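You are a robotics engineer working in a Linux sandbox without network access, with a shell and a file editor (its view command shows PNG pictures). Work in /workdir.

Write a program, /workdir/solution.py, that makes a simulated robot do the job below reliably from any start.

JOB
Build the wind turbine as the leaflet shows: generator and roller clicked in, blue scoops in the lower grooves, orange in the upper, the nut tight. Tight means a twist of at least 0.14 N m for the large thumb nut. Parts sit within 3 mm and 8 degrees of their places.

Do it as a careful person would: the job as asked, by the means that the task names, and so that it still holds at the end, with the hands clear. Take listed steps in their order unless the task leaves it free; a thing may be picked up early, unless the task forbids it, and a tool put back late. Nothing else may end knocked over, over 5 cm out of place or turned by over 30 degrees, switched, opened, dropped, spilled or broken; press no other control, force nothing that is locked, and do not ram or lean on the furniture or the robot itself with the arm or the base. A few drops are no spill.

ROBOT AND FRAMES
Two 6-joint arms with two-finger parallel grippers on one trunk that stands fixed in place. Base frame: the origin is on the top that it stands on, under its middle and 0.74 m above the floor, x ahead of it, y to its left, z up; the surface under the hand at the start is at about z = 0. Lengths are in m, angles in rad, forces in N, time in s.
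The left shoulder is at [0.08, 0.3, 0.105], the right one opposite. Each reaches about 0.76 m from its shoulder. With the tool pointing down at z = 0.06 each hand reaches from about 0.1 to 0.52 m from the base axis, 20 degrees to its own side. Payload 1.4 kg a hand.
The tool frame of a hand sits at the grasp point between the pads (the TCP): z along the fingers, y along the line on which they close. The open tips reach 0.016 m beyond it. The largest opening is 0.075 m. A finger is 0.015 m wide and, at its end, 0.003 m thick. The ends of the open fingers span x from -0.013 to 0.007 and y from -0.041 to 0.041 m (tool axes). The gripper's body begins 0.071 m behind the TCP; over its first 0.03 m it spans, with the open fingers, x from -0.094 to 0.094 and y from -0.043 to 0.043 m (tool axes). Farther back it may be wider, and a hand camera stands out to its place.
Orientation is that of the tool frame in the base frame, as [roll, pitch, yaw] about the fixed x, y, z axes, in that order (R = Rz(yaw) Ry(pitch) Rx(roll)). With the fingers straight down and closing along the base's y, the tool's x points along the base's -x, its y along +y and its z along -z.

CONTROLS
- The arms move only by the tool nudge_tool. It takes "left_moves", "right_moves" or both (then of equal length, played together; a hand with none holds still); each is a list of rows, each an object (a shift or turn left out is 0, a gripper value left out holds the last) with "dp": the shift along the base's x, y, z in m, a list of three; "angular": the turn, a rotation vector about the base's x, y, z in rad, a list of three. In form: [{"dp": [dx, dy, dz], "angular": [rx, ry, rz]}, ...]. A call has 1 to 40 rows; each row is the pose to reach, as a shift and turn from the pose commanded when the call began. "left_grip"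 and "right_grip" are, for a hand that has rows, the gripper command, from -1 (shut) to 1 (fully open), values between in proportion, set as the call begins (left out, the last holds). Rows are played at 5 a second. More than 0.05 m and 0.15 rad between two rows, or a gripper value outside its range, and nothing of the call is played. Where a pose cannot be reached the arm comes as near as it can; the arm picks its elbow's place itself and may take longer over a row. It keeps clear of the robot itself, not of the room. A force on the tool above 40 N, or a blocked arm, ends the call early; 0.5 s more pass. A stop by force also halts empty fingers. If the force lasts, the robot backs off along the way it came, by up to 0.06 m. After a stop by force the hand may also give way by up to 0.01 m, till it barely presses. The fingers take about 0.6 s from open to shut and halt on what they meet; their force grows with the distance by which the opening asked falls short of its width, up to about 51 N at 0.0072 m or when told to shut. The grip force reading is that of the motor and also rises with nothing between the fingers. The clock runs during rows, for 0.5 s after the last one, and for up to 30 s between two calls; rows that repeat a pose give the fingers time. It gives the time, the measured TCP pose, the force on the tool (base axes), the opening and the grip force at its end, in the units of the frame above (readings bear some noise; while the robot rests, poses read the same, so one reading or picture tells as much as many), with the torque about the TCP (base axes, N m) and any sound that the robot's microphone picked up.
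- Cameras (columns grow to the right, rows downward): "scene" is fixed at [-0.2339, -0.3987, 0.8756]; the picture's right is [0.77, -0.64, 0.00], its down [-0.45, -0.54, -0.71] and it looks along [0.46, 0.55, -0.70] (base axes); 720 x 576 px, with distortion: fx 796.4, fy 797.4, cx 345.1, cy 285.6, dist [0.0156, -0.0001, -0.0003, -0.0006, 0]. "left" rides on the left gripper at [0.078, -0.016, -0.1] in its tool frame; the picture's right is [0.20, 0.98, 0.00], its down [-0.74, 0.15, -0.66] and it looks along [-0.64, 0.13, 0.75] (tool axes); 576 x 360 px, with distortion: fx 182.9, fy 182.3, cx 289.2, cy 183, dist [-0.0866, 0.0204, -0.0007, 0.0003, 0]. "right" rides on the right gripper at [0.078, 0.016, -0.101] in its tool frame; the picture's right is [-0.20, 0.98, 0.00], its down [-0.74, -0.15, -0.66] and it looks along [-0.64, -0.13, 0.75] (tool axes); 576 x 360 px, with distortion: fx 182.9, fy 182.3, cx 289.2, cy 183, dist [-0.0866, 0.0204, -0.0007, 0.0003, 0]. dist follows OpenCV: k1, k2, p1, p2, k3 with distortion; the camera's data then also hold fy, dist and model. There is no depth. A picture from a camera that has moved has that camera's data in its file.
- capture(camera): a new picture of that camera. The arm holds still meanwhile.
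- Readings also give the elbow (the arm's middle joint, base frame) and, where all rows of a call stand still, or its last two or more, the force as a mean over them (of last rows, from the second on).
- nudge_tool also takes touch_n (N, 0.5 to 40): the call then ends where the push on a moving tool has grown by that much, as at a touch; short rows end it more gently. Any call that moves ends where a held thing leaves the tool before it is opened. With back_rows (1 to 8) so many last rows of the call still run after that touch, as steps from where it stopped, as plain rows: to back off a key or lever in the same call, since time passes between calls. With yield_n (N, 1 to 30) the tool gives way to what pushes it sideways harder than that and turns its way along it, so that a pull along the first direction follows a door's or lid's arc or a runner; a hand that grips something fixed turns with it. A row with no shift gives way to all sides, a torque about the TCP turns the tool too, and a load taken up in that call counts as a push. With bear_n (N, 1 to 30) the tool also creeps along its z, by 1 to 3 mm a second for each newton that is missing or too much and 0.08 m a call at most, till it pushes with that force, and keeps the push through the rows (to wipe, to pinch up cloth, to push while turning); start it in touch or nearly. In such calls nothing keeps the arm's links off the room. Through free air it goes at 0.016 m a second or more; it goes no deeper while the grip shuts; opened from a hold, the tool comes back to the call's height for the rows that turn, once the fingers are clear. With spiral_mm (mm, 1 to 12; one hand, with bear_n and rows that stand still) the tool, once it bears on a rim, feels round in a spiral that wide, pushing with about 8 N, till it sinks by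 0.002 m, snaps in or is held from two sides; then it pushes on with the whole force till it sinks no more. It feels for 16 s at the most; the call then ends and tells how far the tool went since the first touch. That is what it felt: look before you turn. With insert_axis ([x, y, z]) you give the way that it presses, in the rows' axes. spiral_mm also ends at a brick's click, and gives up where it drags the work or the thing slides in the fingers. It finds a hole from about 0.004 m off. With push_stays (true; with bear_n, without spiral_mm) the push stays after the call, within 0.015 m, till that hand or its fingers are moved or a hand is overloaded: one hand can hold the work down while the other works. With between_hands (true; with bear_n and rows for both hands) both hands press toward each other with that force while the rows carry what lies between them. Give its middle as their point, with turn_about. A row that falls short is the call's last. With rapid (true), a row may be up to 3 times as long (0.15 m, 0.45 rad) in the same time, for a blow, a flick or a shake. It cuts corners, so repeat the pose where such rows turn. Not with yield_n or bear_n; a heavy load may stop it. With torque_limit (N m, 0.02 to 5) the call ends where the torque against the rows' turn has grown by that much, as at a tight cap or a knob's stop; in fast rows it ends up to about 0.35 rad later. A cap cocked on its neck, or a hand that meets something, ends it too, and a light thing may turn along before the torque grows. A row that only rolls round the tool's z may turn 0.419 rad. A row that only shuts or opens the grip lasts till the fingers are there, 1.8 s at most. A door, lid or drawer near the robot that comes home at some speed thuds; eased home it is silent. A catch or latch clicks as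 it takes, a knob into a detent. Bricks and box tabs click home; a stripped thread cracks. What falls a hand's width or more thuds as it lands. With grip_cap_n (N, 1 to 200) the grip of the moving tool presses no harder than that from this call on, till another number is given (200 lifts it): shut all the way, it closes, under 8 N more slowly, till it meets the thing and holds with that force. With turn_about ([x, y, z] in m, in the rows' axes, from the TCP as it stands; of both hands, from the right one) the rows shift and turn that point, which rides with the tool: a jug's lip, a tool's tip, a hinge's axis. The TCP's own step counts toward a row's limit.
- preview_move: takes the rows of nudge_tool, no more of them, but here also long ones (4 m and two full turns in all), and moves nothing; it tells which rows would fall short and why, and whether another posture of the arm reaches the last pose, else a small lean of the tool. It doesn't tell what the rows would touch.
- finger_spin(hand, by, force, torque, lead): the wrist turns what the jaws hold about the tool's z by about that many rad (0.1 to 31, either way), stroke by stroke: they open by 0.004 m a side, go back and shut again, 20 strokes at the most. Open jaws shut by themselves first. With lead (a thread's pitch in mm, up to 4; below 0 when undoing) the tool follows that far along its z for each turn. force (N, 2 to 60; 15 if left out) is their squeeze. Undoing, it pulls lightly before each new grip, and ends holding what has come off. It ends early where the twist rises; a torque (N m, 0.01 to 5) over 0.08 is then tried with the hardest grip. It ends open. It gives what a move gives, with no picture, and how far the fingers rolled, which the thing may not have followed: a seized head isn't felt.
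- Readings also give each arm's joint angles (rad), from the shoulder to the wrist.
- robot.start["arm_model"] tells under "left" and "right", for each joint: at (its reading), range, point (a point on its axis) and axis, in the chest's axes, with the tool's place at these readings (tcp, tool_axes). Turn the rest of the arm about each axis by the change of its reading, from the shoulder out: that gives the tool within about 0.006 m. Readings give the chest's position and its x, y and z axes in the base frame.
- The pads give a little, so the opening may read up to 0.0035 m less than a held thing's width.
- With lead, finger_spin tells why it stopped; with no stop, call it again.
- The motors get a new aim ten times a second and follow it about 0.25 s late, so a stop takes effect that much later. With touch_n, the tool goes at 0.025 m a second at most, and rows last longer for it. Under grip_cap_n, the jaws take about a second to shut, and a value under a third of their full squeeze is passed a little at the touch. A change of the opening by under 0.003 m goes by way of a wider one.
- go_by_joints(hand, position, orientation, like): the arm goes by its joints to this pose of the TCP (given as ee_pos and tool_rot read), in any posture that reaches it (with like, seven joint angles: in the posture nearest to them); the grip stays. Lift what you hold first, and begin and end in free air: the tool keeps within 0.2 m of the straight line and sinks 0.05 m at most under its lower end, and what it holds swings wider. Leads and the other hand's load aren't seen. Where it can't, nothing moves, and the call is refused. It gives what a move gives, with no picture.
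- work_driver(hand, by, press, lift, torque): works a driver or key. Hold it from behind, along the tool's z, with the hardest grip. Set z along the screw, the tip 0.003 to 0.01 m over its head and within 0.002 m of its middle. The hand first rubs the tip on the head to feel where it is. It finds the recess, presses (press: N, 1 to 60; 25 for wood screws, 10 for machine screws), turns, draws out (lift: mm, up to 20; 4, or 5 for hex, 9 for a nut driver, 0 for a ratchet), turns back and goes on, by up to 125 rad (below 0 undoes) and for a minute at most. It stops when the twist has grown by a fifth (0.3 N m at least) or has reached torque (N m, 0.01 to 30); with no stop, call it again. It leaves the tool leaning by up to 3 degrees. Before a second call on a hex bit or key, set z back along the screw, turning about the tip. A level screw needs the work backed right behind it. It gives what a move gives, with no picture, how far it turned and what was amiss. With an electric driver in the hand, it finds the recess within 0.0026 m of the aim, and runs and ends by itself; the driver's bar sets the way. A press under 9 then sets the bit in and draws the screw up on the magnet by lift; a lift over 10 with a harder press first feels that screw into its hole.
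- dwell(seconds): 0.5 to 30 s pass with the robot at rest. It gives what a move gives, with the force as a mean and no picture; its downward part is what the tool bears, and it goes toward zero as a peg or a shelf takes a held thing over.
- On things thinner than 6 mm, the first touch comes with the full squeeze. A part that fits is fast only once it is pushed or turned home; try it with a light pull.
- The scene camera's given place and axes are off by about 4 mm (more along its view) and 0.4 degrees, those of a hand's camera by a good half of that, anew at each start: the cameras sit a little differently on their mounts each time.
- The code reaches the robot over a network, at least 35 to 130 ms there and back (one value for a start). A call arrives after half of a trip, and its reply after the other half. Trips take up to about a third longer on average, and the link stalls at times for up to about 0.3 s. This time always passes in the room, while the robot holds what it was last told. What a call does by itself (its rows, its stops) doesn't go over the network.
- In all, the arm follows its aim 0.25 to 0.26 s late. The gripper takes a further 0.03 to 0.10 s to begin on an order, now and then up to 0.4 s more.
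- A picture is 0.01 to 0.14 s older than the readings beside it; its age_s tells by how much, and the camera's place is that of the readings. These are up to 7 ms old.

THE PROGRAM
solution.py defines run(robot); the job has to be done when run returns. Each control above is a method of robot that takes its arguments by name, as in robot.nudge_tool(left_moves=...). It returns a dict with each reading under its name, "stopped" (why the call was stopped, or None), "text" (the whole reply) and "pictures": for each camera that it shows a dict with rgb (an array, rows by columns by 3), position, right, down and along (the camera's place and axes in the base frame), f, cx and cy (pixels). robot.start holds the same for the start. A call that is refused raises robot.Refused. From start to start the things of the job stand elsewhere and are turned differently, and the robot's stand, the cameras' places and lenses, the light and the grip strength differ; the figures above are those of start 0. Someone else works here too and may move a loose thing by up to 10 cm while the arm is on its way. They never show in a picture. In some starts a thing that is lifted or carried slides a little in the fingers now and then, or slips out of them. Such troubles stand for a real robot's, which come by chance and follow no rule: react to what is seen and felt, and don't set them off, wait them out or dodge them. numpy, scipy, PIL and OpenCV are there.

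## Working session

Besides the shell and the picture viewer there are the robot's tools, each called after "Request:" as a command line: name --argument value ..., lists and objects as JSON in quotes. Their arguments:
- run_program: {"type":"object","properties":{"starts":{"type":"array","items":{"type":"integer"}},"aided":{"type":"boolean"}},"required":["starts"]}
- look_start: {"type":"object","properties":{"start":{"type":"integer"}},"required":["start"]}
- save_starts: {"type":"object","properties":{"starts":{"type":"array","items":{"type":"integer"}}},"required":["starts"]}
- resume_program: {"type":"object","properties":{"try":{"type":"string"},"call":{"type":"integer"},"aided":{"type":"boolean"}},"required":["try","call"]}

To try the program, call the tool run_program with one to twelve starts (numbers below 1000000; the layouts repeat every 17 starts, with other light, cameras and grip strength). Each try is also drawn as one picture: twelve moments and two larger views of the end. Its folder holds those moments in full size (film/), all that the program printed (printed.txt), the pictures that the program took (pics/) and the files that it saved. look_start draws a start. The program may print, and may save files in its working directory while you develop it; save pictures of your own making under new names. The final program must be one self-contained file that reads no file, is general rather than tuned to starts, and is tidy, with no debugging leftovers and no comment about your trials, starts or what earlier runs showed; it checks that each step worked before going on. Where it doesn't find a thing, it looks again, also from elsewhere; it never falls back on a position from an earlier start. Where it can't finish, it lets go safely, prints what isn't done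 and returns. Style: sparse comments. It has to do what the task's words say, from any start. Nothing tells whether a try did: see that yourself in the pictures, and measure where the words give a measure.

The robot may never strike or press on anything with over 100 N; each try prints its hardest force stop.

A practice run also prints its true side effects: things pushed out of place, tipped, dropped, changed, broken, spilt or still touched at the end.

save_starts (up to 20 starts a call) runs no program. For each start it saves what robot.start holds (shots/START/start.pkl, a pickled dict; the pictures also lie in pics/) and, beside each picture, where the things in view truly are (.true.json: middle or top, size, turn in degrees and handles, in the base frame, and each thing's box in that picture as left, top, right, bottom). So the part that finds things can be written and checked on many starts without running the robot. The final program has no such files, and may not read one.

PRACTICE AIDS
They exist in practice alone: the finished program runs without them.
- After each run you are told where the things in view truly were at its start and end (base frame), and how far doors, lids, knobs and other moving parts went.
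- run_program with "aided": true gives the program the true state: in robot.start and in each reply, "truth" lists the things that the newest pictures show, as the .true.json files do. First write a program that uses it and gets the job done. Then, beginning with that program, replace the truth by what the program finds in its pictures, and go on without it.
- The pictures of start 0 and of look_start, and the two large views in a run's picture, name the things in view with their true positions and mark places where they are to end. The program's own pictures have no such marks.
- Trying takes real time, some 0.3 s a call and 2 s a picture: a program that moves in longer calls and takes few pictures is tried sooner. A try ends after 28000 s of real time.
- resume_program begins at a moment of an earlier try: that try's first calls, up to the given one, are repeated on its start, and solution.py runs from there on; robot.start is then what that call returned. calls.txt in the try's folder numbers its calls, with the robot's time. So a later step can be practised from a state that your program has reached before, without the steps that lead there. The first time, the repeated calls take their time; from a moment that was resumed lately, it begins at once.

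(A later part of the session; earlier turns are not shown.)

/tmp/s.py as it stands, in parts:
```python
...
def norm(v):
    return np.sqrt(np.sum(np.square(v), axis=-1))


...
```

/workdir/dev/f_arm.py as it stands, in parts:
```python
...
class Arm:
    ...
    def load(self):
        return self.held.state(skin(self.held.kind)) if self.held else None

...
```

Request:
run_program --starts '[107,113,104,105,110,115,117,119,120,123,124,128]' --aided true

```text
start 107: the program ran to its end; ended at 1286 s after 1055 calls; force stops 0; side effects: none; picture: runs/043_start107/film.png
truly, at the start (base frame, m): ball bearing middle [0.409, -0.06, 0.004], turned 112.0 degrees; drive wheel middle [0.34, 0.242, 0.007], turned 34.0 degrees; rotor plate middle [0.475, 0.213, 0.028], turned -90.0 degrees; blue scoop middle [0.191, 0.121, 0.026], turned -56.0 degrees; blue scoop middle [0.285, -0.135, 0.026], turned 180.0 degrees; blue scoop middle [0.293, -0.08, 0.026], turned 140.0 degrees; rotor plate middle [0.46, 0.074, 0.028], turned 36.0 degrees; orange scoop middle [0.143, -0.109, 0.026], turned 52.0 degrees; orange scoop middle [0.236, -0.024, 0.026], turned -28.0 degrees; rotor disc middle [0.383, 0.388, 0.007], turned -58.0 degrees; generator middle [0.257, 0.035, 0.018], turned 121.0 degrees; drive roller middle [0.499, -0.077, 0.006], turned -137.0 degrees; large thumb nut middle [0.368, -0.214, 0.008], turned -47.0 degrees; bumper middle [0.395, -0.305, 0.007], turned -90.0 degrees; axle keeper middle [0.395, -0.36, 0.005], turned -90.0 degrees; solar battery middle [0.471, -0.318, 0.011], turned 90.0 degrees
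truly, at the end (base frame, m): rotor plate middle [0.345, 0.075, 0.142], turned -153.0 degrees; blue scoop middle [0.353, 0.045, 0.087], turned -92.0 degrees; blue scoop middle [0.314, 0.083, 0.087], turned 147.0 degrees; rotor plate middle [0.345, 0.075, 0.086], turned 28.0 degrees; orange scoop middle [0.323, 0.053, 0.143], turned -151.0 degrees; orange scoop middle [0.338, 0.104, 0.143], turned 88.0 degrees; orange scoop middle [0.375, 0.067, 0.143], turned -30.0 degrees; rotor disc middle [0.345, 0.075, 0.177], turned -115.0 degrees; generator middle [0.345, 0.04, 0.034], turned 73.0 degrees; large thumb nut middle [0.345, 0.075, 0.192], turned 25.0 degrees; wheel axle middle [0.285, -0.41, 0.022], turned -90.0 degrees; wheel axle middle [0.285, -0.33, 0.022], turned -90.0 degrees; axle keeper middle [0.395, -0.42, 0.005], turned -90.0 degrees; axle keeper middle [0.395, -0.36, 0.005], turned -90.0 degrees; buggy chassis middle [0.455, -0.61, 0.028], turned -90.0 degrees; bumper middle [0.395, -0.305, 0.007], turned -90.0 degrees
Trying again: the blue did not go in.
real 1308 clicks 2
tries grbwpbbbbbbbbbbbbbbbbbbpooodn

start 113: the program ran to its end; ended at 1131 s after 802 calls; force stops 0; side effects: none; picture: runs/043_start113/film.png
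truly, at the start (base frame, m): ball bearing middle [0.168, -0.128, 0.004], turned -171.0 degrees; drive wheel middle [0.468, 0.233, 0.007], turned -30.0 degrees; rotor plate middle [0.292, 0.331, 0.028], turned -81.0 degrees; blue scoop middle [0.433, -0.004, 0.026], turned 94.0 degrees; blue scoop middle [0.274, 0.179, 0.026], turned 147.0 degrees; blue scoop middle [0.22, -0.049, 0.026], turned -76.0 degrees; rotor plate middle [0.449, 0.122, 0.028], turned 4.0 degrees; orange scoop middle [0.299, -0.016, 0.026], turned 34.0 degrees; orange scoop middle [0.391, 0.237, 0.026], turned -16.0 degrees; orange scoop middle [0.37, -0.146, 0.026], turned 36.0 degrees; rotor disc middle [0.388, 0.508, 0.007], turned -139.0 degrees; generator middle [0.322, 0.043, 0.018], turned 35.0 degrees; drive roller middle [0.246, 0.063, 0.006], turned 169.0 degrees; large thumb nut middle [0.21, 0.234, 0.008], turned 124.0 degrees; axle keeper middle [0.395, -0.32, 0.005], turned -90.0 degrees; axle keeper middle [0.395, -0.26, 0.005], turned -90.0 degrees
truly, at the end (base frame, m): rotor plate middle [0.345, 0.175, 0.142], turned -150.0 degrees; blue scoop middle [0.315, 0.183, 0.087], turned 148.0 degrees; blue scoop middle [0.353, 0.145, 0.087], turned -91.0 degrees; rotor plate middle [0.345, 0.175, 0.086], turned 28.0 degrees; orange scoop middle [0.336, 0.206, 0.143], turned 90.0 degrees; orange scoop middle [0.324, 0.153, 0.143], turned -152.0 degrees; orange scoop middle [0.376, 0.168, 0.143], turned -28.0 degrees; rotor disc middle [0.345, 0.175, 0.177], turned 165.0 degrees; generator middle [0.345, 0.14, 0.034], turned 95.0 degrees; large thumb nut middle [0.345, 0.175, 0.192], turned 137.0 degrees; wheel axle middle [0.285, -0.31, 0.022], turned -90.0 degrees; buggy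 chassis middle [0.455, -0.51, 0.028], turned -90.0 degrees; wheel axle middle [0.285, -0.23, 0.022], turned -90.0 degrees; roof panel middle [0.485, -0.688, 0.014], turned -90.0 degrees; twin cell holder middle [0.49, -0.31, 0.009], turned -90.0 degrees
Trying again: the plate slipped out of the fingers.
real 1006 clicks 2
tries grbwpbbbpooodn

start 104: the program ran to its end; ended at 1123 s after 786 calls; force stops 0; side effects: none; picture: runs/043_start104/film.png
truly, at the start (base frame, m): ball bearing middle [0.453, 0.048, 0.004], turned -138.0 degrees; drive wheel middle [0.301, 0.447, 0.007], turned 47.0 degrees; rotor plate middle [0.43, 0.562, 0.028], turned 43.0 degrees; blue scoop middle [0.215, 0.33, 0.026], turned -89.0 degrees; blue scoop middle [0.299, 0.136, 0.026], turned -77.0 degrees; blue scoop middle [0.243, 0.107, 0.026], turned 19.0 degrees; rotor plate middle [0.447, 0.313, 0.028], turned 71.0 degrees; orange scoop middle [0.186, 0.186, 0.026], turned -130.0 degrees; orange scoop middle [0.356, 0.008, 0.026], turned 7.0 degrees; orange scoop middle [0.225, -0.073, 0.026], turned -73.0 degrees; rotor disc middle [0.148, 0.512, 0.007], turned -154.0 degrees; generator middle [0.386, 0.423, 0.018], turned 70.0 degrees; drive roller middle [0.235, 0.19, 0.006], turned -129.0 degrees; large thumb nut middle [0.392, 0.088, 0.008], turned -149.0 degrees; axle keeper middle [0.395, -0.22, 0.005], turned -90.0 degrees; buggy chassis middle [0.455, -0.41, 0.028], turned -90.0 degrees
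truly, at the end (base frame, m): rotor plate middle [0.345, 0.275, 0.086], turned 30.0 degrees; blue scoop middle [0.315, 0.282, 0.087], turned 148.0 degrees; blue scoop middle [0.354, 0.245, 0.087], turned -90.0 degrees; rotor plate middle [0.345, 0.275, 0.142], turned 86.0 degrees; orange scoop middle [0.322, 0.253, 0.143], turned -154.0 degrees; orange scoop middle [0.338, 0.305, 0.143], turned 88.0 degrees; orange scoop middle [0.375, 0.265, 0.143], turned -35.0 degrees; rotor disc middle [0.345, 0.275, 0.177], turned 134.0 degrees; generator middle [0.345, 0.24, 0.034], turned 10.0 degrees; drive roller middle [0.345, 0.24, 0.048], turned -168.0 degrees; large thumb nut middle [0.345, 0.275, 0.192], turned -77.0 degrees; buggy chassis middle [0.455, -0.41, 0.028], turned -90.0 degrees; roof panel middle [0.485, -0.588, 0.014], turned -90.0 degrees; wheel axle middle [0.285, -0.21, 0.022], turned -90.0 degrees; axle keeper middle [0.395, -0.22, 0.005], turned -90.0 degrees
askew 4.3854229352696565 1.9632320964713217
real 972 clicks 2
tries grbbbbbwpbbbpooodn

start 105: the program ran to its end; ended at 1088 s after 805 calls; force stops 0; side effects: none; picture: runs/043_start105/film.png
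truly, at the start (base frame, m): ball bearing middle [0.404, -0.166, 0.004], turned -41.0 degrees; drive wheel middle [0.229, 0.172, 0.007], turned 137.0 degrees; rotor plate middle [0.365, 0.173, 0.028], turned 131.0 degrees; blue scoop middle [0.087, 0.132, 0.026], turned 87.0 degrees; blue scoop middle [0.163, -0.138, 0.026], turned 25.0 degrees; blue scoop middle [0.256, -0.133, 0.026], turned -145.0 degrees; rotor plate middle [0.429, 0.001, 0.028], turned 94.0 degrees; orange scoop middle [0.375, -0.102, 0.026], turned -122.0 degrees; orange scoop middle [0.094, -0.032, 0.026], turned -33.0 degrees; orange scoop middle [0.38, -0.264, 0.026], turned -168.0 degrees; rotor disc middle [0.247, 0.341, 0.007], turned 22.0 degrees; generator middle [0.484, -0.263, 0.018], turned 86.0 degrees; drive roller middle [0.155, -0.065, 0.006], turned 120.0 degrees; large thumb nut middle [0.32, -0.121, 0.008], turned 35.0 degrees; solar battery middle [0.421, -0.368, 0.011], turned 90.0 degrees; bumper middle [0.345, -0.355, 0.007], turned -90.0 degrees
truly, at the end (base frame, m): rotor plate middle [0.295, 0.025, 0.086], turned 152.0 degrees; blue scoop middle [0.265, 0.031, 0.087], turned 152.0 degrees; rotor plate middle [0.295, 0.025, 0.142], turned 92.0 degrees; orange scoop middle [0.274, 0.001, 0.143], turned -151.0 degrees; orange scoop middle [0.285, 0.054, 0.143], turned 91.0 degrees; rotor disc middle [0.295, 0.025, 0.177], turned -76.0 degrees; large thumb nut middle [0.295, 0.025, 0.192], turned 71.0 degrees; wheel axle middle [0.235, -0.46, 0.022], turned -90.0 degrees; wheel axle middle [0.235, -0.38, 0.022], turned -90.0 degrees; axle keeper middle [0.345, -0.47, 0.005], turned -90.0 degrees; axle keeper middle [0.345, -0.41, 0.005], turned -90.0 degrees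; bumper middle [0.345, -0.355, 0.007], turned -90.0 degrees; buggy chassis middle [0.405, -0.66, 0.028], turned -90.0 degrees; twin cell holder middle [0.44, -0.46, 0.009], turned -90.0 degrees; solar battery middle [0.421, -0.368, 0.011], turned 90.0 degrees; cell rest middle [0.445, -0.368, 0.003], turned -90.0 degrees
real 1003 clicks 2
tries ggrbwpbbbpooodn

start 110: the program ran to its end; ended at 1227 s after 689 calls; force stops 0; side effects: none; picture: runs/043_start110/film.png
truly, at the start (base frame, m): ball bearing middle [0.466, 0.047, 0.004], turned -176.0 degrees; drive wheel middle [0.2, 0.172, 0.007], turned -72.0 degrees; rotor plate middle [0.427, 0.401, 0.028], turned -154.0 degrees; blue scoop middle [0.202, -0.145, 0.026], turned 13.0 degrees; blue scoop middle [0.173, 0.102, 0.026], turned 101.0 degrees; blue scoop middle [0.262, -0.064, 0.026], turned -81.0 degrees; rotor plate middle [0.479, 0.254, 0.028], turned -89.0 degrees; orange scoop middle [0.274, 0.225, 0.026], turned 162.0 degrees; orange scoop middle [0.279, 0.051, 0.026], turned -86.0 degrees; orange scoop middle [0.553, -0.094, 0.026], turned 75.0 degrees; rotor disc middle [0.26, 0.584, 0.007], turned 95.0 degrees; generator middle [0.219, 0.271, 0.018], turned -64.0 degrees; drive roller middle [0.434, -0.032, 0.006], turned 81.0 degrees; large thumb nut middle [0.373, 0.057, 0.008], turned -9.0 degrees; axle keeper middle [0.395, -0.27, 0.005], turned -90.0 degrees; axle keeper middle [0.395, -0.21, 0.005], turned -90.0 degrees
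truly, at the end (base frame, m): rotor plate middle [0.407, 0.468, 0.028], turned -155.0 degrees; blue scoop middle [0.315, 0.234, 0.087], turned 144.0 degrees; blue scoop middle [0.152, 0.096, 0.009], turned 100.0 degrees; blue scoop middle [0.368, 0.246, 0.087], turned 28.0 degrees; rotor plate middle [0.345, 0.225, 0.086], turned -94.0 degrees; orange scoop middle [0.274, 0.225, 0.026], turned 162.0 degrees; orange scoop middle [0.279, 0.051, 0.026], turned -86.0 degrees; orange scoop middle [0.553, -0.094, 0.026], turned 75.0 degrees; rotor disc middle [0.26, 0.584, 0.007], turned 95.0 degrees; generator middle [0.345, 0.19, 0.034], turned -148.0 degrees; large thumb nut middle [0.373, 0.057, 0.008], turned -9.0 degrees; wheel axle middle [0.285, -0.26, 0.022], turned -90.0 degrees; buggy chassis middle [0.455, -0.46, 0.028], turned -90.0 degrees; roof panel middle [0.485, -0.638, 0.014], turned -90.0 degrees; axle keeper middle [0.395, -0.27, 0.005], turned -90.0 degrees; wheel axle middle [0.285, -0.18, 0.022], turned -90.0 degrees
Trying again: the fingers missed the plate.
Trying again: no blue is in sight.
Trying again: no blue is in sight.
Trying again: no blue is in sight.
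Trying again: the blue is not where it was.
Trying again: the blue is not where it was.
STOPPED the blue is not where it was
real 1159 clicks 2
tries grbwpbb

start 115: the program ran to its end; ended at 1194 s after 848 calls; force stops 0; side effects: none; picture: runs/043_start115/film.png
truly, at the start (base frame, m): ball bearing middle [0.393, 0.048, 0.004], turned -120.0 degrees; drive wheel middle [0.162, 0.321, 0.007], turned 36.0 degrees; rotor plate middle [0.416, 0.316, 0.028], turned -100.0 degrees; blue scoop middle [0.12, -0.093, 0.026], turned -34.0 degrees; blue scoop middle [0.315, 0.289, 0.026], turned 88.0 degrees; blue scoop middle [0.397, -0.071, 0.026], turned 16.0 degrees; rotor plate middle [0.463, 0.159, 0.028], turned 149.0 degrees; orange scoop middle [0.493, -0.142, 0.026], turned 133.0 degrees; orange scoop middle [0.249, -0.022, 0.026], turned 80.0 degrees; orange scoop middle [0.311, 0.003, 0.026], turned -64.0 degrees; rotor disc middle [0.45, 0.509, 0.007], turned -24.0 degrees; generator middle [0.221, 0.129, 0.018], turned 176.0 degrees; drive roller middle [0.338, -0.074, 0.006], turned -144.0 degrees; large thumb nut middle [0.241, 0.251, 0.008], turned -105.0 degrees; axle keeper middle [0.395, -0.32, 0.005], turned -90.0 degrees; axle keeper middle [0.395, -0.26, 0.005], turned -90.0 degrees
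truly, at the end (base frame, m): rotor plate middle [0.345, 0.175, 0.086], turned -90.0 degrees; blue scoop middle [0.355, 0.144, 0.087], turned -89.0 degrees; blue scoop middle [0.315, 0.181, 0.087], turned 151.0 degrees; rotor plate middle [0.345, 0.175, 0.142], turned 91.0 degrees; orange scoop middle [0.324, 0.152, 0.143], turned -151.0 degrees; orange scoop middle [0.376, 0.168, 0.143], turned -30.0 degrees; rotor disc middle [0.345, 0.175, 0.177], turned -73.0 degrees; generator middle [0.345, 0.14, 0.034], turned 175.0 degrees; large thumb nut middle [0.345, 0.175, 0.192], turned -30.0 degrees; buggy chassis middle [0.455, -0.51, 0.028], turned -90.0 degrees; wheel axle middle [0.285, -0.23, 0.022], turned -90.0 degrees; axle keeper middle [0.395, -0.32, 0.005], turned -90.0 degrees; axle keeper middle [0.395, -0.26, 0.005], turned -90.0 degrees; roof panel middle [0.485, -0.688, 0.014], turned -90.0 degrees; twin cell holder middle [0.49, -0.31, 0.009], turned -90.0 degrees; bumper middle [0.395, -0.205, 0.007], turned -90.0 degrees
slid blue 2.2 13.4 [ 0.66  0.13  0.06 -0.1   0.86  1.94]
real 1066 clicks 2
tries grbwpbbbpooodn

start 117: the program ran to its end; ended at 524 s after 384 calls; force stops 0; side effects: none; picture: runs/043_start117/film.png
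truly, at the start (base frame, m): ball bearing middle [0.3, 0.137, 0.004], turned 80.0 degrees; drive wheel middle [0.231, 0.145, 0.007], turned -42.0 degrees; rotor plate middle [0.397, 0.545, 0.028], turned 98.0 degrees; blue scoop middle [0.621, 0.004, 0.026], turned 168.0 degrees; blue scoop middle [0.407, 0.054, 0.026], turned 68.0 degrees; blue scoop middle [0.248, 0.248, 0.026], turned 162.0 degrees; rotor plate middle [0.468, 0.295, 0.028], turned -66.0 degrees; orange scoop middle [0.162, 0.28, 0.026], turned -37.0 degrees; orange scoop middle [0.259, 0.346, 0.026], turned 114.0 degrees; orange scoop middle [0.513, 0.086, 0.026], turned -106.0 degrees; drive roller middle [0.371, -0.011, 0.006], turned -159.0 degrees; large thumb nut middle [0.346, 0.076, 0.008], turned 60.0 degrees; axle keeper middle [0.395, -0.22, 0.005], turned -90.0 degrees; buggy chassis middle [0.455, -0.41, 0.028], turned -90.0 degrees; twin cell holder middle [0.49, -0.21, 0.009], turned -90.0 degrees; wheel axle middle [0.285, -0.21, 0.022], turned -90.0 degrees
truly, at the end (base frame, m): drive wheel middle [0.345, 0.275, 0.051], turned -42.0 degrees; rotor plate middle [0.345, 0.275, 0.086], turned 32.0 degrees; blue scoop middle [0.621, 0.004, 0.026], turned 168.0 degrees; blue scoop middle [0.314, 0.282, 0.087], turned 152.0 degrees; blue scoop middle [0.356, 0.245, 0.087], turned -91.0 degrees; rotor plate middle [0.468, 0.295, 0.028], turned -66.0 degrees; orange scoop middle [0.162, 0.28, 0.026], turned -37.0 degrees; orange scoop middle [0.259, 0.346, 0.026], turned 114.0 degrees; orange scoop middle [0.513, 0.086, 0.026], turned -106.0 degrees; rotor disc middle [0.177, 0.465, 0.007], turned 164.0 degrees; generator middle [0.345, 0.24, 0.034], turned -165.0 degrees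; drive roller middle [0.345, 0.24, 0.048], turned 141.0 degrees; large thumb nut middle [0.346, 0.076, 0.008], turned 60.0 degrees; buggy chassis middle [0.455, -0.41, 0.028], turned -90.0 degrees; roof panel middle [0.485, -0.588, 0.014], turned -90.0 degrees; wheel axle middle [0.285, -0.21, 0.022], turned -90.0 degrees
slid blue 4.7 8.1 [ 2.81  1.29  2.5  -1.53  0.32 -0.02]
Trying again: there is no way to grasp the blue.
Trying again: there is no way to grasp the blue.
Trying again: there is no way to grasp the blue.
Trying again: there is no way to grasp the blue.
Trying again: there is no way to grasp the blue.
STOPPED there is no way to grasp the blue
real 576 clicks 2
tries grbwpbb

start 119: the program ran to its end; ended at 1066 s after 752 calls; force stops 0; side effects: none; picture: runs/043_start119/film.png
truly, at the start (base frame, m): ball bearing middle [0.45, -0.047, 0.004], turned 93.0 degrees; drive wheel middle [0.209, 0.466, 0.007], turned 172.0 degrees; rotor plate middle [0.353, 0.29, 0.028], turned -89.0 degrees; blue scoop middle [0.123, 0.179, 0.026], turned 180.0 degrees; blue scoop middle [0.508, -0.01, 0.026], turned -128.0 degrees; blue scoop middle [0.228, 0.006, 0.026], turned -135.0 degrees; rotor plate middle [0.48, 0.13, 0.028], turned -90.0 degrees; orange scoop middle [0.305, -0.071, 0.026], turned -134.0 degrees; orange scoop middle [0.196, 0.068, 0.026], turned 14.0 degrees; orange scoop middle [0.222, 0.123, 0.026], turned -55.0 degrees; rotor disc middle [0.428, 0.466, 0.007], turned -172.0 degrees; generator middle [0.313, -0.178, 0.018], turned -62.0 degrees; drive roller middle [0.16, -0.009, 0.006], turned -71.0 degrees; large thumb nut middle [0.438, 0.007, 0.008], turned -77.0 degrees; axle keeper middle [0.395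, -0.31, 0.005], turned -90.0 degrees; bumper middle [0.395, -0.255, 0.007], turned -90.0 degrees
truly, at the end (base frame, m): rotor plate middle [0.345, 0.125, 0.142], turned -153.0 degrees; blue scoop middle [0.355, 0.095, 0.087], turned -91.0 degrees; blue scoop middle [0.314, 0.131, 0.087], turned 149.0 degrees; rotor plate middle [0.345, 0.125, 0.086], turned -89.0 degrees; orange scoop middle [0.323, 0.103, 0.143], turned -154.0 degrees; orange scoop middle [0.338, 0.155, 0.143], turned 87.0 degrees; rotor disc middle [0.345, 0.125, 0.177], turned 140.0 degrees; generator middle [0.345, 0.09, 0.034], turned -26.0 degrees; large thumb nut middle [0.345, 0.125, 0.192], turned -52.0 degrees; wheel axle middle [0.285, -0.36, 0.022], turned -90.0 degrees; wheel axle middle [0.285, -0.28, 0.022], turned -90.0 degrees; axle keeper middle [0.395, -0.37, 0.005], turned -90.0 degrees; buggy chassis middle [0.455, -0.56, 0.028], turned -90.0 degrees; axle keeper middle [0.395, -0.31, 0.005], turned -90.0 degrees; bumper middle [0.395, -0.255, 0.007], turned -90.0 degrees; roof panel middle [0.485, -0.738, 0.014], turned -90.0 degrees
real 976 clicks 2
tries grbwpbbbpooodn

start 120: the program ran to its end; ended at 1097 s after 816 calls; force stops 0; side effects: none; picture: runs/043_start120/film.png
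truly, at the start (base frame, m): ball bearing middle [0.272, 0.067, 0.004], turned -53.0 degrees; drive wheel middle [0.157, 0.029, 0.007], turned -38.0 degrees; rotor plate middle [0.414, 0.321, 0.028], turned -73.0 degrees; blue scoop middle [0.185, -0.063, 0.026], turned 15.0 degrees; blue scoop middle [0.37, -0.075, 0.026], turned 123.0 degrees; blue scoop middle [0.264, 0.256, 0.026], turned -3.0 degrees; rotor plate middle [0.457, 0.149, 0.028], turned -160.0 degrees; orange scoop middle [0.273, 0.338, 0.026], turned -44.0 degrees; orange scoop middle [0.212, -0.116, 0.026], turned 49.0 degrees; orange scoop middle [0.442, -0.079, 0.026], turned 136.0 degrees; rotor disc middle [0.208, 0.442, 0.007], turned 156.0 degrees; generator middle [0.132, -0.116, 0.018], turned -60.0 degrees; drive roller middle [0.391, 0.009, 0.006], turned -84.0 degrees; large thumb nut middle [0.453, -0.003, 0.008], turned -56.0 degrees; axle keeper middle [0.395, -0.32, 0.005], turned -90.0 degrees; axle keeper middle [0.395, -0.26, 0.005], turned -90.0 degrees
truly, at the end (base frame, m): rotor plate middle [0.345, 0.175, 0.086], turned -89.0 degrees; blue scoop middle [0.314, 0.182, 0.087], turned 150.0 degrees; blue scoop middle [0.354, 0.145, 0.087], turned -89.0 degrees; rotor plate middle [0.345, 0.175, 0.142], turned -153.0 degrees; orange scoop middle [0.376, 0.165, 0.143], turned -35.0 degrees; orange scoop middle [0.322, 0.153, 0.143], turned -153.0 degrees; rotor disc middle [0.345, 0.175, 0.177], turned 72.0 degrees; generator middle [0.345, 0.14, 0.034], turned 36.0 degrees; large thumb nut middle [0.345, 0.175, 0.192], turned 4.0 degrees; buggy chassis middle [0.455, -0.51, 0.028], turned -90.0 degrees; wheel axle middle [0.285, -0.23, 0.022], turned -90.0 degrees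; axle keeper middle [0.395, -0.32, 0.005], turned -90.0 degrees; axle keeper middle [0.395, -0.26, 0.005], turned -90.0 degrees; roof panel middle [0.485, -0.688, 0.014], turned -90.0 degrees; twin cell holder middle [0.49, -0.31, 0.009], turned -90.0 degrees; bumper middle [0.395, -0.205, 0.007], turned -90.0 degrees
askew 4.567011684288054 1.5990991391540978
real 1054 clicks 2
tries grbwpbbbbbbbpooooodn

start 123: the program ran to its end; ended at 1302 s after 907 calls; force stops 0; side effects: none; picture: runs/043_start123/film.png
truly, at the start (base frame, m): ball bearing middle [0.192, -0.059, 0.004], turned 53.0 degrees; drive wheel middle [0.185, 0.156, 0.007], turned 130.0 degrees; rotor plate middle [0.409, 0.326, 0.028], turned -81.0 degrees; blue scoop middle [0.337, -0.17, 0.026], turned -66.0 degrees; blue scoop middle [0.412, -0.088, 0.026], turned -44.0 degrees; blue scoop middle [0.252, -0.058, 0.026], turned -81.0 degrees; rotor plate middle [0.412, 0.022, 0.028], turned 92.0 degrees; orange scoop middle [0.556, -0.204, 0.026], turned -41.0 degrees; orange scoop middle [0.162, 0.019, 0.026], turned -74.0 degrees; orange scoop middle [0.18, -0.229, 0.026], turned 62.0 degrees; rotor disc middle [0.249, 0.373, 0.007], turned -26.0 degrees; generator middle [0.274, 0.251, 0.018], turned 140.0 degrees; drive roller middle [0.05, -0.064, 0.006], turned 10.0 degrees; large thumb nut middle [0.368, 0.153, 0.008], turned -60.0 degrees; solar battery middle [0.421, -0.318, 0.011], turned 90.0 degrees; bumper middle [0.345, -0.305, 0.007], turned -90.0 degrees
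truly, at the end (base frame, m): rotor plate middle [0.295, 0.075, 0.086], turned -92.0 degrees; blue scoop middle [0.265, 0.083, 0.087], turned 149.0 degrees; rotor plate middle [0.295, 0.075, 0.142], turned 94.0 degrees; orange scoop middle [0.276, 0.051, 0.143], turned -144.0 degrees; orange scoop middle [0.284, 0.105, 0.143], turned 93.0 degrees; rotor disc middle [0.295, 0.075, 0.177], turned -98.0 degrees; large thumb nut middle [0.295, 0.075, 0.192], turned 48.0 degrees; wheel axle middle [0.235, -0.41, 0.022], turned -90.0 degrees; wheel axle middle [0.235, -0.33, 0.022], turned -90.0 degrees; axle keeper middle [0.345, -0.42, 0.005], turned -90.0 degrees; axle keeper middle [0.345, -0.36, 0.005], turned -90.0 degrees; buggy chassis middle [0.405, -0.61, 0.028], turned -90.0 degrees; bumper middle [0.345, -0.305, 0.007], turned -90.0 degrees; twin cell holder middle [0.44, -0.41, 0.009], turned -90.0 degrees; solar battery middle [0.421, -0.318, 0.011], turned 90.0 degrees; cell rest middle [0.445, -0.318, 0.003], turned -90.0 degrees
askew 3.712925586827541 2.311674771743699
Trying again: the fingers missed the plate.
Trying again: the plate is not where it was.
Trying again: the fingers missed the orange.
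Trying again: the orange is not where it was.
Trying again: the fingers missed the orange.
Trying again: the fingers missed the orange.
Trying again: the orange is not where it was.
askew -3.6853106276930556 1.397665103357842
real 1209 clicks 2
tries ggrbwpbbbpooodn

start 124: the program ran to its end; ended at 1058 s after 807 calls; force stops 0; side effects: none; picture: runs/043_start124/film.png
truly, at the start (base frame, m): ball bearing middle [0.409, -0.06, 0.004], turned 112.0 degrees; drive wheel middle [0.34, 0.242, 0.007], turned 34.0 degrees; rotor plate middle [0.475, 0.213, 0.028], turned -90.0 degrees; blue scoop middle [0.191, 0.121, 0.026], turned -56.0 degrees; blue scoop middle [0.285, -0.135, 0.026], turned 180.0 degrees; blue scoop middle [0.293, -0.08, 0.026], turned 140.0 degrees; rotor plate middle [0.46, 0.074, 0.028], turned 36.0 degrees; orange scoop middle [0.265, -0.198, 0.026], turned 124.0 degrees; orange scoop middle [0.143, -0.109, 0.026], turned 52.0 degrees; orange scoop middle [0.236, -0.024, 0.026], turned -28.0 degrees; rotor disc middle [0.383, 0.388, 0.007], turned -58.0 degrees; generator middle [0.257, 0.035, 0.018], turned 121.0 degrees; drive roller middle [0.499, -0.077, 0.006], turned -137.0 degrees; large thumb nut middle [0.368, -0.214, 0.008], turned -47.0 degrees; bumper middle [0.395, -0.305, 0.007], turned -90.0 degrees; axle keeper middle [0.395, -0.36, 0.005], turned -90.0 degrees
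truly, at the end (base frame, m): rotor plate middle [0.345, 0.075, 0.142], turned -151.0 degrees; blue scoop middle [0.354, 0.044, 0.087], turned -93.0 degrees; blue scoop middle [0.315, 0.083, 0.087], turned 148.0 degrees; rotor plate middle [0.345, 0.075, 0.086], turned 29.0 degrees; orange scoop middle [0.323, 0.052, 0.143], turned -151.0 degrees; orange scoop middle [0.337, 0.104, 0.143], turned 89.0 degrees; rotor disc middle [0.345, 0.075, 0.177], turned -93.0 degrees; generator middle [0.345, 0.04, 0.034], turned 61.0 degrees; large thumb nut middle [0.345, 0.075, 0.192], turned 25.0 degrees; wheel axle middle [0.285, -0.33, 0.022], turned -90.0 degrees; axle keeper middle [0.395, -0.42, 0.005], turned -90.0 degrees; axle keeper middle [0.395, -0.36, 0.005], turned -90.0 degrees; buggy chassis middle [0.455, -0.61, 0.028], turned -90.0 degrees; bumper middle [0.395, -0.305, 0.007], turned -90.0 degrees; twin cell holder middle [0.49, -0.41, 0.009], turned -90.0 degrees; solar battery middle [0.471, -0.318, 0.011], turned 90.0 degrees
askew 3.3673529082715925 2.30347459879263
  [803 t1050.8] left hand out of reach, approached as far as the arm can: row 1 (row 1: th
real 994 clicks 2
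tries grbwpbbbpooooodn

start 128: the program ran to its end; ended at 1147 s after 845 calls; force stops 0; side effects: none; picture: runs/043_start128/film.png
truly, at the start (base frame, m): ball bearing middle [0.045, -0.144, 0.004], turned -17.0 degrees; drive wheel middle [0.301, 0.207, 0.007], turned 81.0 degrees; rotor plate middle [0.201, -0.018, 0.028], turned -133.0 degrees; blue scoop middle [0.184, -0.154, 0.026], turned -151.0 degrees; blue scoop middle [0.43, 0.15, 0.026], turned 175.0 degrees; blue scoop middle [0.371, -0.174, 0.026], turned -178.0 degrees; rotor plate middle [0.471, 0.041, 0.028], turned -95.0 degrees; orange scoop middle [0.255, -0.19, 0.026], turned -43.0 degrees; orange scoop middle [0.431, -0.159, 0.026], turned -163.0 degrees; orange scoop middle [0.324, -0.267, 0.026], turned 76.0 degrees; rotor disc middle [0.462, 0.359, 0.007], turned 175.0 degrees; generator middle [0.203, 0.192, 0.018], turned -117.0 degrees; drive roller middle [0.447, -0.216, 0.006], turned 164.0 degrees; large thumb nut middle [0.355, -0.078, 0.008], turned 43.0 degrees; bumper middle [0.395, -0.305, 0.007], turned -90.0 degrees; axle keeper middle [0.395, -0.36, 0.005], turned -90.0 degrees
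truly, at the end (base frame, m): rotor plate middle [0.345, 0.075, 0.142], turned -151.0 degrees; blue scoop middle [0.314, 0.082, 0.087], turned 150.0 degrees; rotor plate middle [0.345, 0.075, 0.086], turned -89.0 degrees; orange scoop middle [0.324, 0.052, 0.143], turned -153.0 degrees; orange scoop middle [0.337, 0.105, 0.143], turned 89.0 degrees; rotor disc middle [0.345, 0.075, 0.177], turned 150.0 degrees; large thumb nut middle [0.345, 0.075, 0.192], turned 91.0 degrees; wheel axle middle [0.285, -0.41, 0.022], turned -90.0 degrees; wheel axle middle [0.285, -0.33, 0.022], turned -90.0 degrees; axle keeper middle [0.395, -0.42, 0.005], turned -90.0 degrees; axle keeper middle [0.395, -0.36, 0.005], turned -90.0 degrees; buggy chassis middle [0.455, -0.61, 0.028], turned -90.0 degrees; bumper middle [0.395, -0.305, 0.007], turned -90.0 degrees; twin cell holder middle [0.49, -0.41, 0.009], turned -90.0 degrees; solar battery middle [0.471, -0.318, 0.011], turned 90.0 degrees; cell rest middle [0.495, -0.318, 0.003], turned -90.0 degrees
real 1041 clicks 2
tries grbwpbbbpooodn
```

```bash
cd /workdir && cp -r dev dev_043; grep -v "sink\|lined\|look" runs/043_start110/v.txt | cut -c1-150 | sed -n 1,75p; python3 - <<'EOF'
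import pickle,numpy as np
f=open('/workdir/runs/043_start110/log.pkl','rb');last=None
while f.peek(1):
    n,name,k,r=pickle.load(f)
    for t in r.get('truth') or []:
        if t['name']=='blue scoop' and np.linalg.norm(np.subtract(t['centre'][:2],(.16,.1)))<.05:
            s=(t['centre'],t['yaw'],t['tilt'])
            if s!=last: print(n,name,s,r.get('left_ee_pos'),'prev seen',prev if last else '');last=s
            prev=n
EOF
```

```text
  [5] found disc [266. 584.] (6.1 -0.1 0)
  [5] found blue [188. 104.] (6.6 0.7 -0 -0.9)
  [5] found blue [259. -66.] (6.3 -0.1 0 0.7)
  [5] found orange [276.  50.] (6.2 0 -0 -0)
  [5] found orange [284. 234.] (5.4 1.5 0 -11.9)
  [5] found plate [486. 255.] (7.1 0.9 0 0)
  [5] found plate [433. 402.] (6.2 0.6 0 -0)
  [5] found wheel [206. 173.] (5.9 0.8 -0.5)
  [5] found generator [225. 273.] (5.9 1.7 -0.5)
  [5] found nut [380.  57.] (7.1 -0.2 -0.5)
  [5] found roller [441. -32.] (7.2 0.4 -0.1)
  [5] found bearing [474.  48.] (7.6 0.6 0)
  [7] found blue [ 211. -154.] (6.4 -0.1 -0 1.7)
  [7] found orange [569. -96.] (7.5 0.3 -0 -0.1)
SAVED s0 at call 16 t33.7
plan generator 2.1 left [223. 273.] tilt 0 arc -48 spot None
  [22 t43.5] every row is in reach
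closed [-0.56  0.54  0.49] gap 26.6
  [50 t79.6] heard: snap
[52] generator entered off 0.3 -0.3 -0.7 | err 0.4 -0.2 -1.2 | foot 16 tilt 0 (0.2) | F -0.6 -1.1 4.8
let go generator False [ 0.22 -0.06  0.26  0.07  0.19 -0.  ]
[56] done generator est 0 -35.2 16.3 lean -0.1 -0.2 | err 0 -0.3 -0.2 | z 16 51 yaw -148.0 tilt 0
SAVED s1 at call 56 t85.0
plan roller 4.3 left [440. -31.] tilt 0 arc -24 spot None
  [61 t93.8] every row is in reach
closed [ 0.07  0.6  -0.27] gap 12.0
[94] roller entered off 0.5 -0.8 -0.6 | err 0.5 -1.4 -1.5 | foot 43 tilt 0 (0.4) | F 0.6 0.9 1.7
  [98 t134.8] heard: snap
[98] roller pressed off 0 0 0 | err 0 -0.6 0.1 | foot 42 tilt 0 (0.4) | F 4.6 -1.8 0.2
let go roller False [ 0.07  0.07 -0.06 -0.02  0.02 -0.  ]
[102] done roller est -0.1 -35.7 42.1 lean -0.1 -0.4 | err -0.1 -0.7 0 | z 42 54 yaw -8.0 tilt 0
SAVED s2 at call 102 t137.8
plan bearing 1.6 left [472.  49.] tilt 45 arc 72 spot None
  [107 t144.1] every row is in reach
closed [1.01 0.07 0.11] gap 20.7
[137] bearing entered off -0 -0.1 151.1 | err -0 -0.1 0.1 | foot 188 tilt 1 (0.4) | F 3.6 -0.6 3.7
[138] bearing lowered off 0 -0.3 57.3 | err 0 -0.3 0.3 | foot 94 tilt 1 (0.2) | F 0.1 0.9 2.3
let go bearing False [ 0.06 -0.05 -0.12  0.05  0.04  0.  ]
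[142] done bearing est -0.1 -0.1 36.9 lean -0.1 -0 | err -0.1 -0.1 -0.1 | z 37 45 yaw 180.0 tilt 0
SAVED s3 at call 142 t180.8
plan wheel 1.7 left [204. 173.] tilt 45 arc 12 spot None
  [147 t190.3] every row is in reach
closed [-0.1  -0.5  -0.36] gap 54.7
[177] wheel entered off -0 0.3 143.2 | err 1 0.3 0.7 | foot 187 tilt 1 (0.5) | F 3.6 -0.1 3.6
[178] wheel lowered off 0.2 0.2 52.6 | err 0.2 0.2 0 | foot 98 tilt 0 (0.3) | F 0.1 0 3.2
let go wheel False [ 0.04  0.02 -0.03  0.18 -0.07 -0.  ]
[182] done wheel est 0 -0 45 lean -0.2 0.1 | err -0 -0 0.4 | z 45 58 yaw -12.0 tilt 0
SAVED s4 at call 182 t233.5
plan plate 2.1 left [431. 403.] tilt 42 arc -45 spot None
  [188 t243.9] every row is in reach
Trying again: the fingers missed the plate.
plan plate 2.1 left [484. 256.] tilt 42 arc -60 spot None
  [197] found blue [ 210. -153.] (5.3 0.4 -0 1.8)
  [197] found plate [411. 470.] (4.4 2.1 0 1.1)
  [198 t257.7] every row is in reach
closed [0.27 1.1  0.7 ] gap 16.3
[227] plate entered off -0.1 -0.2 130.3 | err 0 -0.2 -0.6 | foot 188 tilt 1 (0.4) | F 3.8 0.1 3.7
[235] plate lowered off -0.1 -0.1 0.4 | err -0.2 0 -0.5 | foot 58 tilt 0 (0.3) | F 3 -0.9 2.3
let go plate False [ 0.15 -0.39 -0.83  0.3  -0.14 -0.6 ]
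[239] done plate est -0.4 -0.1 57.2 lean -0.3 0.2 | err -0.5 -0.1 -0.8 | z 58 114 yaw -90.0 tilt 0
SAVED s5 at call 239 t307.1
plan blue 2.6 left [258. -65.] tilt 7 arc 18 spot None
  [244 t318.8] every row is in reach
closed [ 1.45  0.09 -1.25] gap 4.2
  [257] found disc [264. 585.] (3.8 1.2 0)
[277] blue entered off 0.3 -0 -0.6 | err -0 0.1 -1.1 | foot 60 tilt 1 (0.8) | F -4.9 0.5 1.2
let go blue False [0.04 0.15 0.11 0.8  0.   0.63]
[283] done blue est 25.2 15 60.6 lean 0.1 -0.8 | err 0.6 -0.7 -0.3 | z 61 113 yaw 33.0 tilt 0
SAVED s6 at call 283 t365.0
plan blue 3.1 left [ 210. -153.] tilt 40 arc 39 spot None
  [289 t380.7] every row is in reach
closed [-0.16 -0.78 -1.24] gap 4.2
[324] blue entered off 0.7 0.6 0.1 | err 0.2 0 0.3 | foot 60 tilt 1 (0.7) | F -2.7 0.4 2.2
let go blue False [-0.03 -0.25  1.04  0.36  0.87 -0.28]
[330] done blue est -25.2 16.1 61.3 lean 0.6 0 | err -0.1 -0.3 0.4 | z 61 113 yaw 144.0 tilt 0
1 nudge_tool ([0.173, 0.102, 0.026], 101.0, 0) [0.3993, 0.299, 0.2674] prev seen 
159 nudge_tool ([0.152, 0.096, 0.009], 100.0, 90) [0.3374, 0.2262, 0.2271] prev seen 158
```

```bash
cd /workdir && grep "plan\|Trying\|found\|closed\|ODD" runs/043_start123/v.txt | cut -c1-170 | sed -n 15,100p
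```

```text
  [13] found nut [385. 144.] (17.2 -9 -0.5)
  [15] found orange [ 590. -210.] (26.1 -1.9 0 107.2)
plan generator 2.0 left [290. 244.] tilt 0 arc -108 spot None
closed [0.   0.41 0.23] gap 26.9
plan roller 3.0 left [ 63. -71.] tilt 10 arc -108 spot None
  [84 t112.2] look (58, 72) 1.7s ODD baseNone orange(14.7 -7.9 -0 -1.7) plate(15.9 -9.4 0 -1.6) nutNone
  [84] found orange [ 191. -233.] (4.2 2.2 -0 -14.9)
closed [-0.07 -1.01 -1.71] gap 12.2
  [92 t122.0] look (59, 67) 0.4s ODD baseNone wheelNone roller(14.5 -7.5 -0.4)
  [95] found wheel [199. 148.] (14.4 -8 -0.5)
plan bearing 1.6 left [205. -68.] tilt 45 arc 24 spot None
  [132 t173.2] look (216, 285) 0.9s ODD generator(13.9 -9.3 -0.1) orange(26.6 -0.8 -0 104.3)
  [132] found orange [189.  -5.] (19.6 -18.8 0 132.2)
closed [1.5  0.03 0.86] gap 21.0
  [137 t181.6] look (291, 354) 1.4s ODD plate(13.5 -10.4 0 -40.9) orange(19.6 -18.9 0 132.2)
  [140] found plate [425. 317.] (16.1 -8.7 0 9)
  [164] found nut [384. 144.] (16.1 -8.7 -0.5)
plan wheel 1.5 left [200. 148.] tilt 45 arc 84 spot None
  [168 t220.9] look (928, 1079) 4.1s ODD orange(13.9 -13 0 129.6)
  [168] found orange [168.   8.] (14.5 -8.1 0 -0.6)
closed [0.44 0.27 0.21] gap 54.6
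  [179 t234.4] look (558, 630) 2.0s ODD generator(14.9 -9.2 -0.3) nut(15.9 -8.8 -0.5)
  [204] found nut [384. 144.] (16 -8.6 -0.5)
plan plate 2.1 left [425. 317.] tilt 42 arc -60 spot None
closed [ 1.55  0.28 -0.63] gap 16.3
plan blue 7.9 left [ 342. -183.] tilt 30 arc 14 spot [399. 330.   0.]
closed [-3.55 -0.57 -2.24] gap 4.5
plan blue 2.3 left [400. 330.] tilt 40 arc -21 spot None
closed [ 0.21 -0.85 -0.56] gap 4.3
plan blue 8.6 left [ 418. -104.] tilt 30 arc -1 spot [164. -86.   0.]
closed [ 0.35 -1.52  0.57] gap 3.7
  [333 t430.2] look (221, 334) 1.3s ODD blue(11.8 -8.2 -19 -6.8 tilt 4/0.0)
  [336 t434.8] look (659, 820) 1.0s ODD generator(14.6 -9.3 -0.3)
  [336] found blue [257. -68.] (13.7 -8.9 0 -0.5)
plan blue 2.8 left [165. -90.] tilt 7 arc 18 spot None
closed [-0.59  0.02  0.44] gap 3.8
  [360 t461.9] look (725, 826) 2.8s ODD generator(14.5 -9.3 -0.3)
plan blue 3.4 left [257. -68.] tilt 7 arc 18 spot None
closed [ 0.52 -0.28 -0.1 ] gap 4.0
plan plate 2.2 left [426.  12.] tilt 37 arc -165 spot None
  [446 t561.5] look (175, 213) 1.3s ODD baseNone plate(18.9 -72.8 0 -1)
Trying again: the fingers missed the plate.
  [452] found plate [422.  76.] (14.8 -8.9 0 28.3)
plan plate 2.4 left [421.  76.] tilt 37 arc -30 spot None
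Trying again: the plate is not where it was.
plan plate 2.4 left [421.  75.] tilt 37 arc -15 spot None
closed [-1.43 -0.88  1.52] gap 17.0
plan orange 2.1 left [167.   9.] tilt 30 arc -31 spot None
  [508 t636.5] look (208, 229) 0.4s ODD plate(14.5 -9 -0.9 -1.5) blue(14.2 -9.1 -0.2 0.3 tilt 0/0.7) plate(14.6 -8.6 -0.5 -0.4)
closed [-0.36  1.57  0.87] gap 3.4
plan orange 3.5 left [ 201. -242.] tilt 30 arc 16 spot None
closed [ 1.2  -0.41 -1.65] gap 4.2
  [557 t688.6] look (35, 40) 0.5s ODD orange(11.9 -3.9 -25 -0.5 tilt 1/0.0)
  [560] found orange [ 591. -212.] (26.9 -2.8 0 99.4)
plan orange 11.1 right [ 591. -211.] tilt 40 arc -9 spot [148. -28.   0.]
plan orange 10.2 right [ 590. -218.] tilt 40 arc 6 spot [148. -28.   0.]
  [603 t757.9] look (130, 159) 1.6s ODD baseNone
closed [-0.81 -2.76 -1.55] gap 0.0
Trying again: the fingers missed the orange.
plan orange 13.7 right [ 595. -216.] tilt 40 arc 21 spot [148. -28.   0.]
  [616 t774.7] look (665, 852) 2.8s ODD blue(14.1 -9.5 -0.3 -2)
Trying again: the orange is not where it was.
plan orange 14.5 right [ 590. -213.] tilt 40 arc 6 spot [148. -28.   0.]
  [624 t785.6] look (313, 401) 1.4s ODD roller(13.5 -9.2 -0.2) plate(13.6 -8.8 -0.9 -1.5) blue(14.1 -9.5 -0.3 -2) plate(13.8 -8.7 -0.6 0.4)
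closed [ 1.47 -4.64 -1.45] gap 0.0
Trying again: the fingers missed the orange.
plan orange 18.1 right [ 591. -213.] tilt 40 arc -9 spot [148. -28.   0.]
  [631 t796.5] look (487, 666) 2.0s ODD generator(13.5 -9 -0.3) blue(14.1 -9.5 -0.3 -2)
  [635 t801.5] look (297, 388) 1.1s ODD roller(13.5 -9.2 -0.2) plate(13.6 -8.8 -0.9 -1.5) blue(14.1 -9.5 -0.4 -2) plate(13.8 -8.7 -0.6 0.4)
closed [ 3.2   1.25 -2.7 ] gap 0.0
Trying again: the fingers missed the orange.
plan orange 17.2 right [ 590. -220.] tilt 40 arc -24 spot [148. -28.   0.]
  [646 t816.3] look (280, 324) 1.2s ODD orange(30.3 0.4 0 99.2)
  [646] found orange [ 559. -233.] (13.1 -10.6 0 -3.2)
Trying again: the orange is not where it was.
plan orange 10.3 right [ 559. -233.] tilt 40 arc 36 spot [148. -28.   0.]
closed [ 1.25 -0.15 -1.7 ] gap 4.0
  [665 t846.4] look (227, 245) 0.8s ODD baseNone generator(13.6 -8.9 -0.3) plate(13.7 -8.7 -0.9 -1.5) blue(13.8 -7.8 -0.3 -0.9) plate(13.9 -8.6 -0.6 0.4) orange(14.3 -8.5
  [675 t857.1] look (342, 443) 0.5s ODD plate(13.6 -8.6 -0.9 -1.5) plate(13.8 -8.5 -0.6 0.4)
plan orange 1.8 left [147. -27.] tilt 30 arc -29 spot None
  [680 t873.5] look (320, 343) 1.5s ODD blue(13.7 -7.7 -0.3 -0.9)
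closed [0.36 1.6  0.62] gap 3.4
plan disc 2.8 left [263. 364.] tilt 30 arc 120 spot None
closed [ 0.57 -0.84 -0.08] gap 18.6
plan nut 3.2 left [383. 144.] tilt 40 arc -12 spot None
  [770 t982.2] look (123, 196) 0.6s ODD plate(13.6 -8.5 -0.9 -1.5) blue(13.6 -7.7 -0.3 -1.9)
```

```bash
cd /workdir && grep -n "look\|found" runs/043_start110/v.txt | cut -c1-170 | sed -n 15,45p; cat tmp/mont.py; ls runs/043_start110/v01[4-6]*; python3 tmp/mont.py 043_start110 146 150 158 161
```

```text
31:  [73 t110.6] look (1703, 1944) 5.1s ODD roller(5.2 0.7 -1.4 tilt 1/0.9)
32:  [75 t113.4] look (835, 1026) 0.5s ODD roller(5 0.9 -1 tilt 1/0.5)
54:  [150 t194.9] look (356, 501) 0.5s ODD blue(5.3 1 0 -0.7)
66:  [191 t249.1] look (152, 215) 1.3s ODD plate(23.8 -65.7 0 0.4) blue(5.3 0.4 -0 1.7)
69:  [197] found blue [ 210. -153.] (5.3 0.4 -0 1.8)
70:  [197] found plate [411. 470.] (4.4 2.1 0 1.1)
83:  [243 t318.8] look (600, 680) 2.7s ODD disc(3.9 1.1 0)
87:  [257] found disc [264. 585.] (3.8 1.2 0)
104:  [387 t555.5] look (274, 334) 0.9s ODD roller(3.4 0.5 0)
105:  [390 t560.7] look (290, 424) 2.9s ODD generator(3.5 0.4 -0.3)
106:  [393 t565.7] look (583, 681) 1.7s ODD generator(3.5 0.4 -0.3)
107:  [405 t586.7] look (424, 514) 1.6s ODD generator(3.5 0.4 -0.3)
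109:  [460 t708.2] look (215, 274) 1.3s ODD generator(3.5 0.4 -0.4 tilt 0/0.6)
110:  [469 t722.9] look (308, 433) 1.2s ODD generator(3.5 0.4 -0.4 tilt 0/0.6)
111:  [475 t733.1] look (43, 44) 0.3s ODD orange(3.8 1 0 -0.4)
113:  [545 t881.5] look (261, 326) 0.9s ODD roller(3.8 0.4 -0.2 tilt 0/0.6)
114:  [548 t887.2] look (290, 416) 0.9s ODD generator(3.9 0.4 -0.4 tilt 0/0.8)
116:  [617] found blue [144. 105.] (-4.7 0.2 17 101.1 tilt 90/0.0)
117:  [618 t1041.7] look (227, 287) 1.0s ODD generator(3.9 0.5 -0.5 tilt 0/1.0)
119:  [623 t1059.6] look (749, 820) 1.0s ODD blue(-4.7 -1.1 17 96.3 tilt 90/0.0)
121:  [674 t1181.6] look (217, 274) 0.8s ODD generator(3.9 0.4 -0.5 tilt 0/1.1)
122:  [674] found blue [141. 103.] (-5.4 -0.1 17 121.7 tilt 90/0.0)
124:  [679 t1198.6] look (812, 889) 1.3s ODD blue(-5.4 -0.2 17 121.6 tilt 90/0.0)
126:  [684] found blue [168. 127.] (9.5 24.9 17 36.5 tilt 90/0.0)
128:  [688 t1218.1] look (885, 1010) 1.8s ODD blue(9.5 24.9 17 36.5 tilt 90/0.0)
import sys,glob
from PIL import Image,ImageDraw
run=sorted(glob.glob(f'/workdir/runs/{sys.argv[1]}*'))[0];ns=sys.argv[2:];C=min(len(ns),3)
have=[int(f[-10:-6]) for f in glob.glob(run+'/v*_h.jpg')];S=420
o=Image.new('RGB',(S*C,S*((len(ns)+2)//3)))
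for k,n in enumerate(ns):
    n=min(have,key=lambda h:abs(h-int(n)))
    a=Image.open(f'{run}/v{n:04d}_h.jpg');o.paste(a.crop((390,260,770,640)).resize((S,S),Image.LANCZOS),(k%3*S,k//3*S));ImageDraw.Draw(o).text((k%3*S+4,k//3*S+4),str(n),fill='yellow')
o.save('/workdir/tmp/a.png')
runs/043_start110/v0142_h.jpg
runs/043_start110/v0142_s.jpg
runs/043_start110/v0146_h.jpg
runs/043_start110/v0146_s.jpg
runs/043_start110/v0150_h.jpg
runs/043_start110/v0158_h.jpg
runs/043_start110/v0161_h.jpg
runs/043_start110/v0161_s.jpg
runs/043_start110/v0163_h.jpg
```

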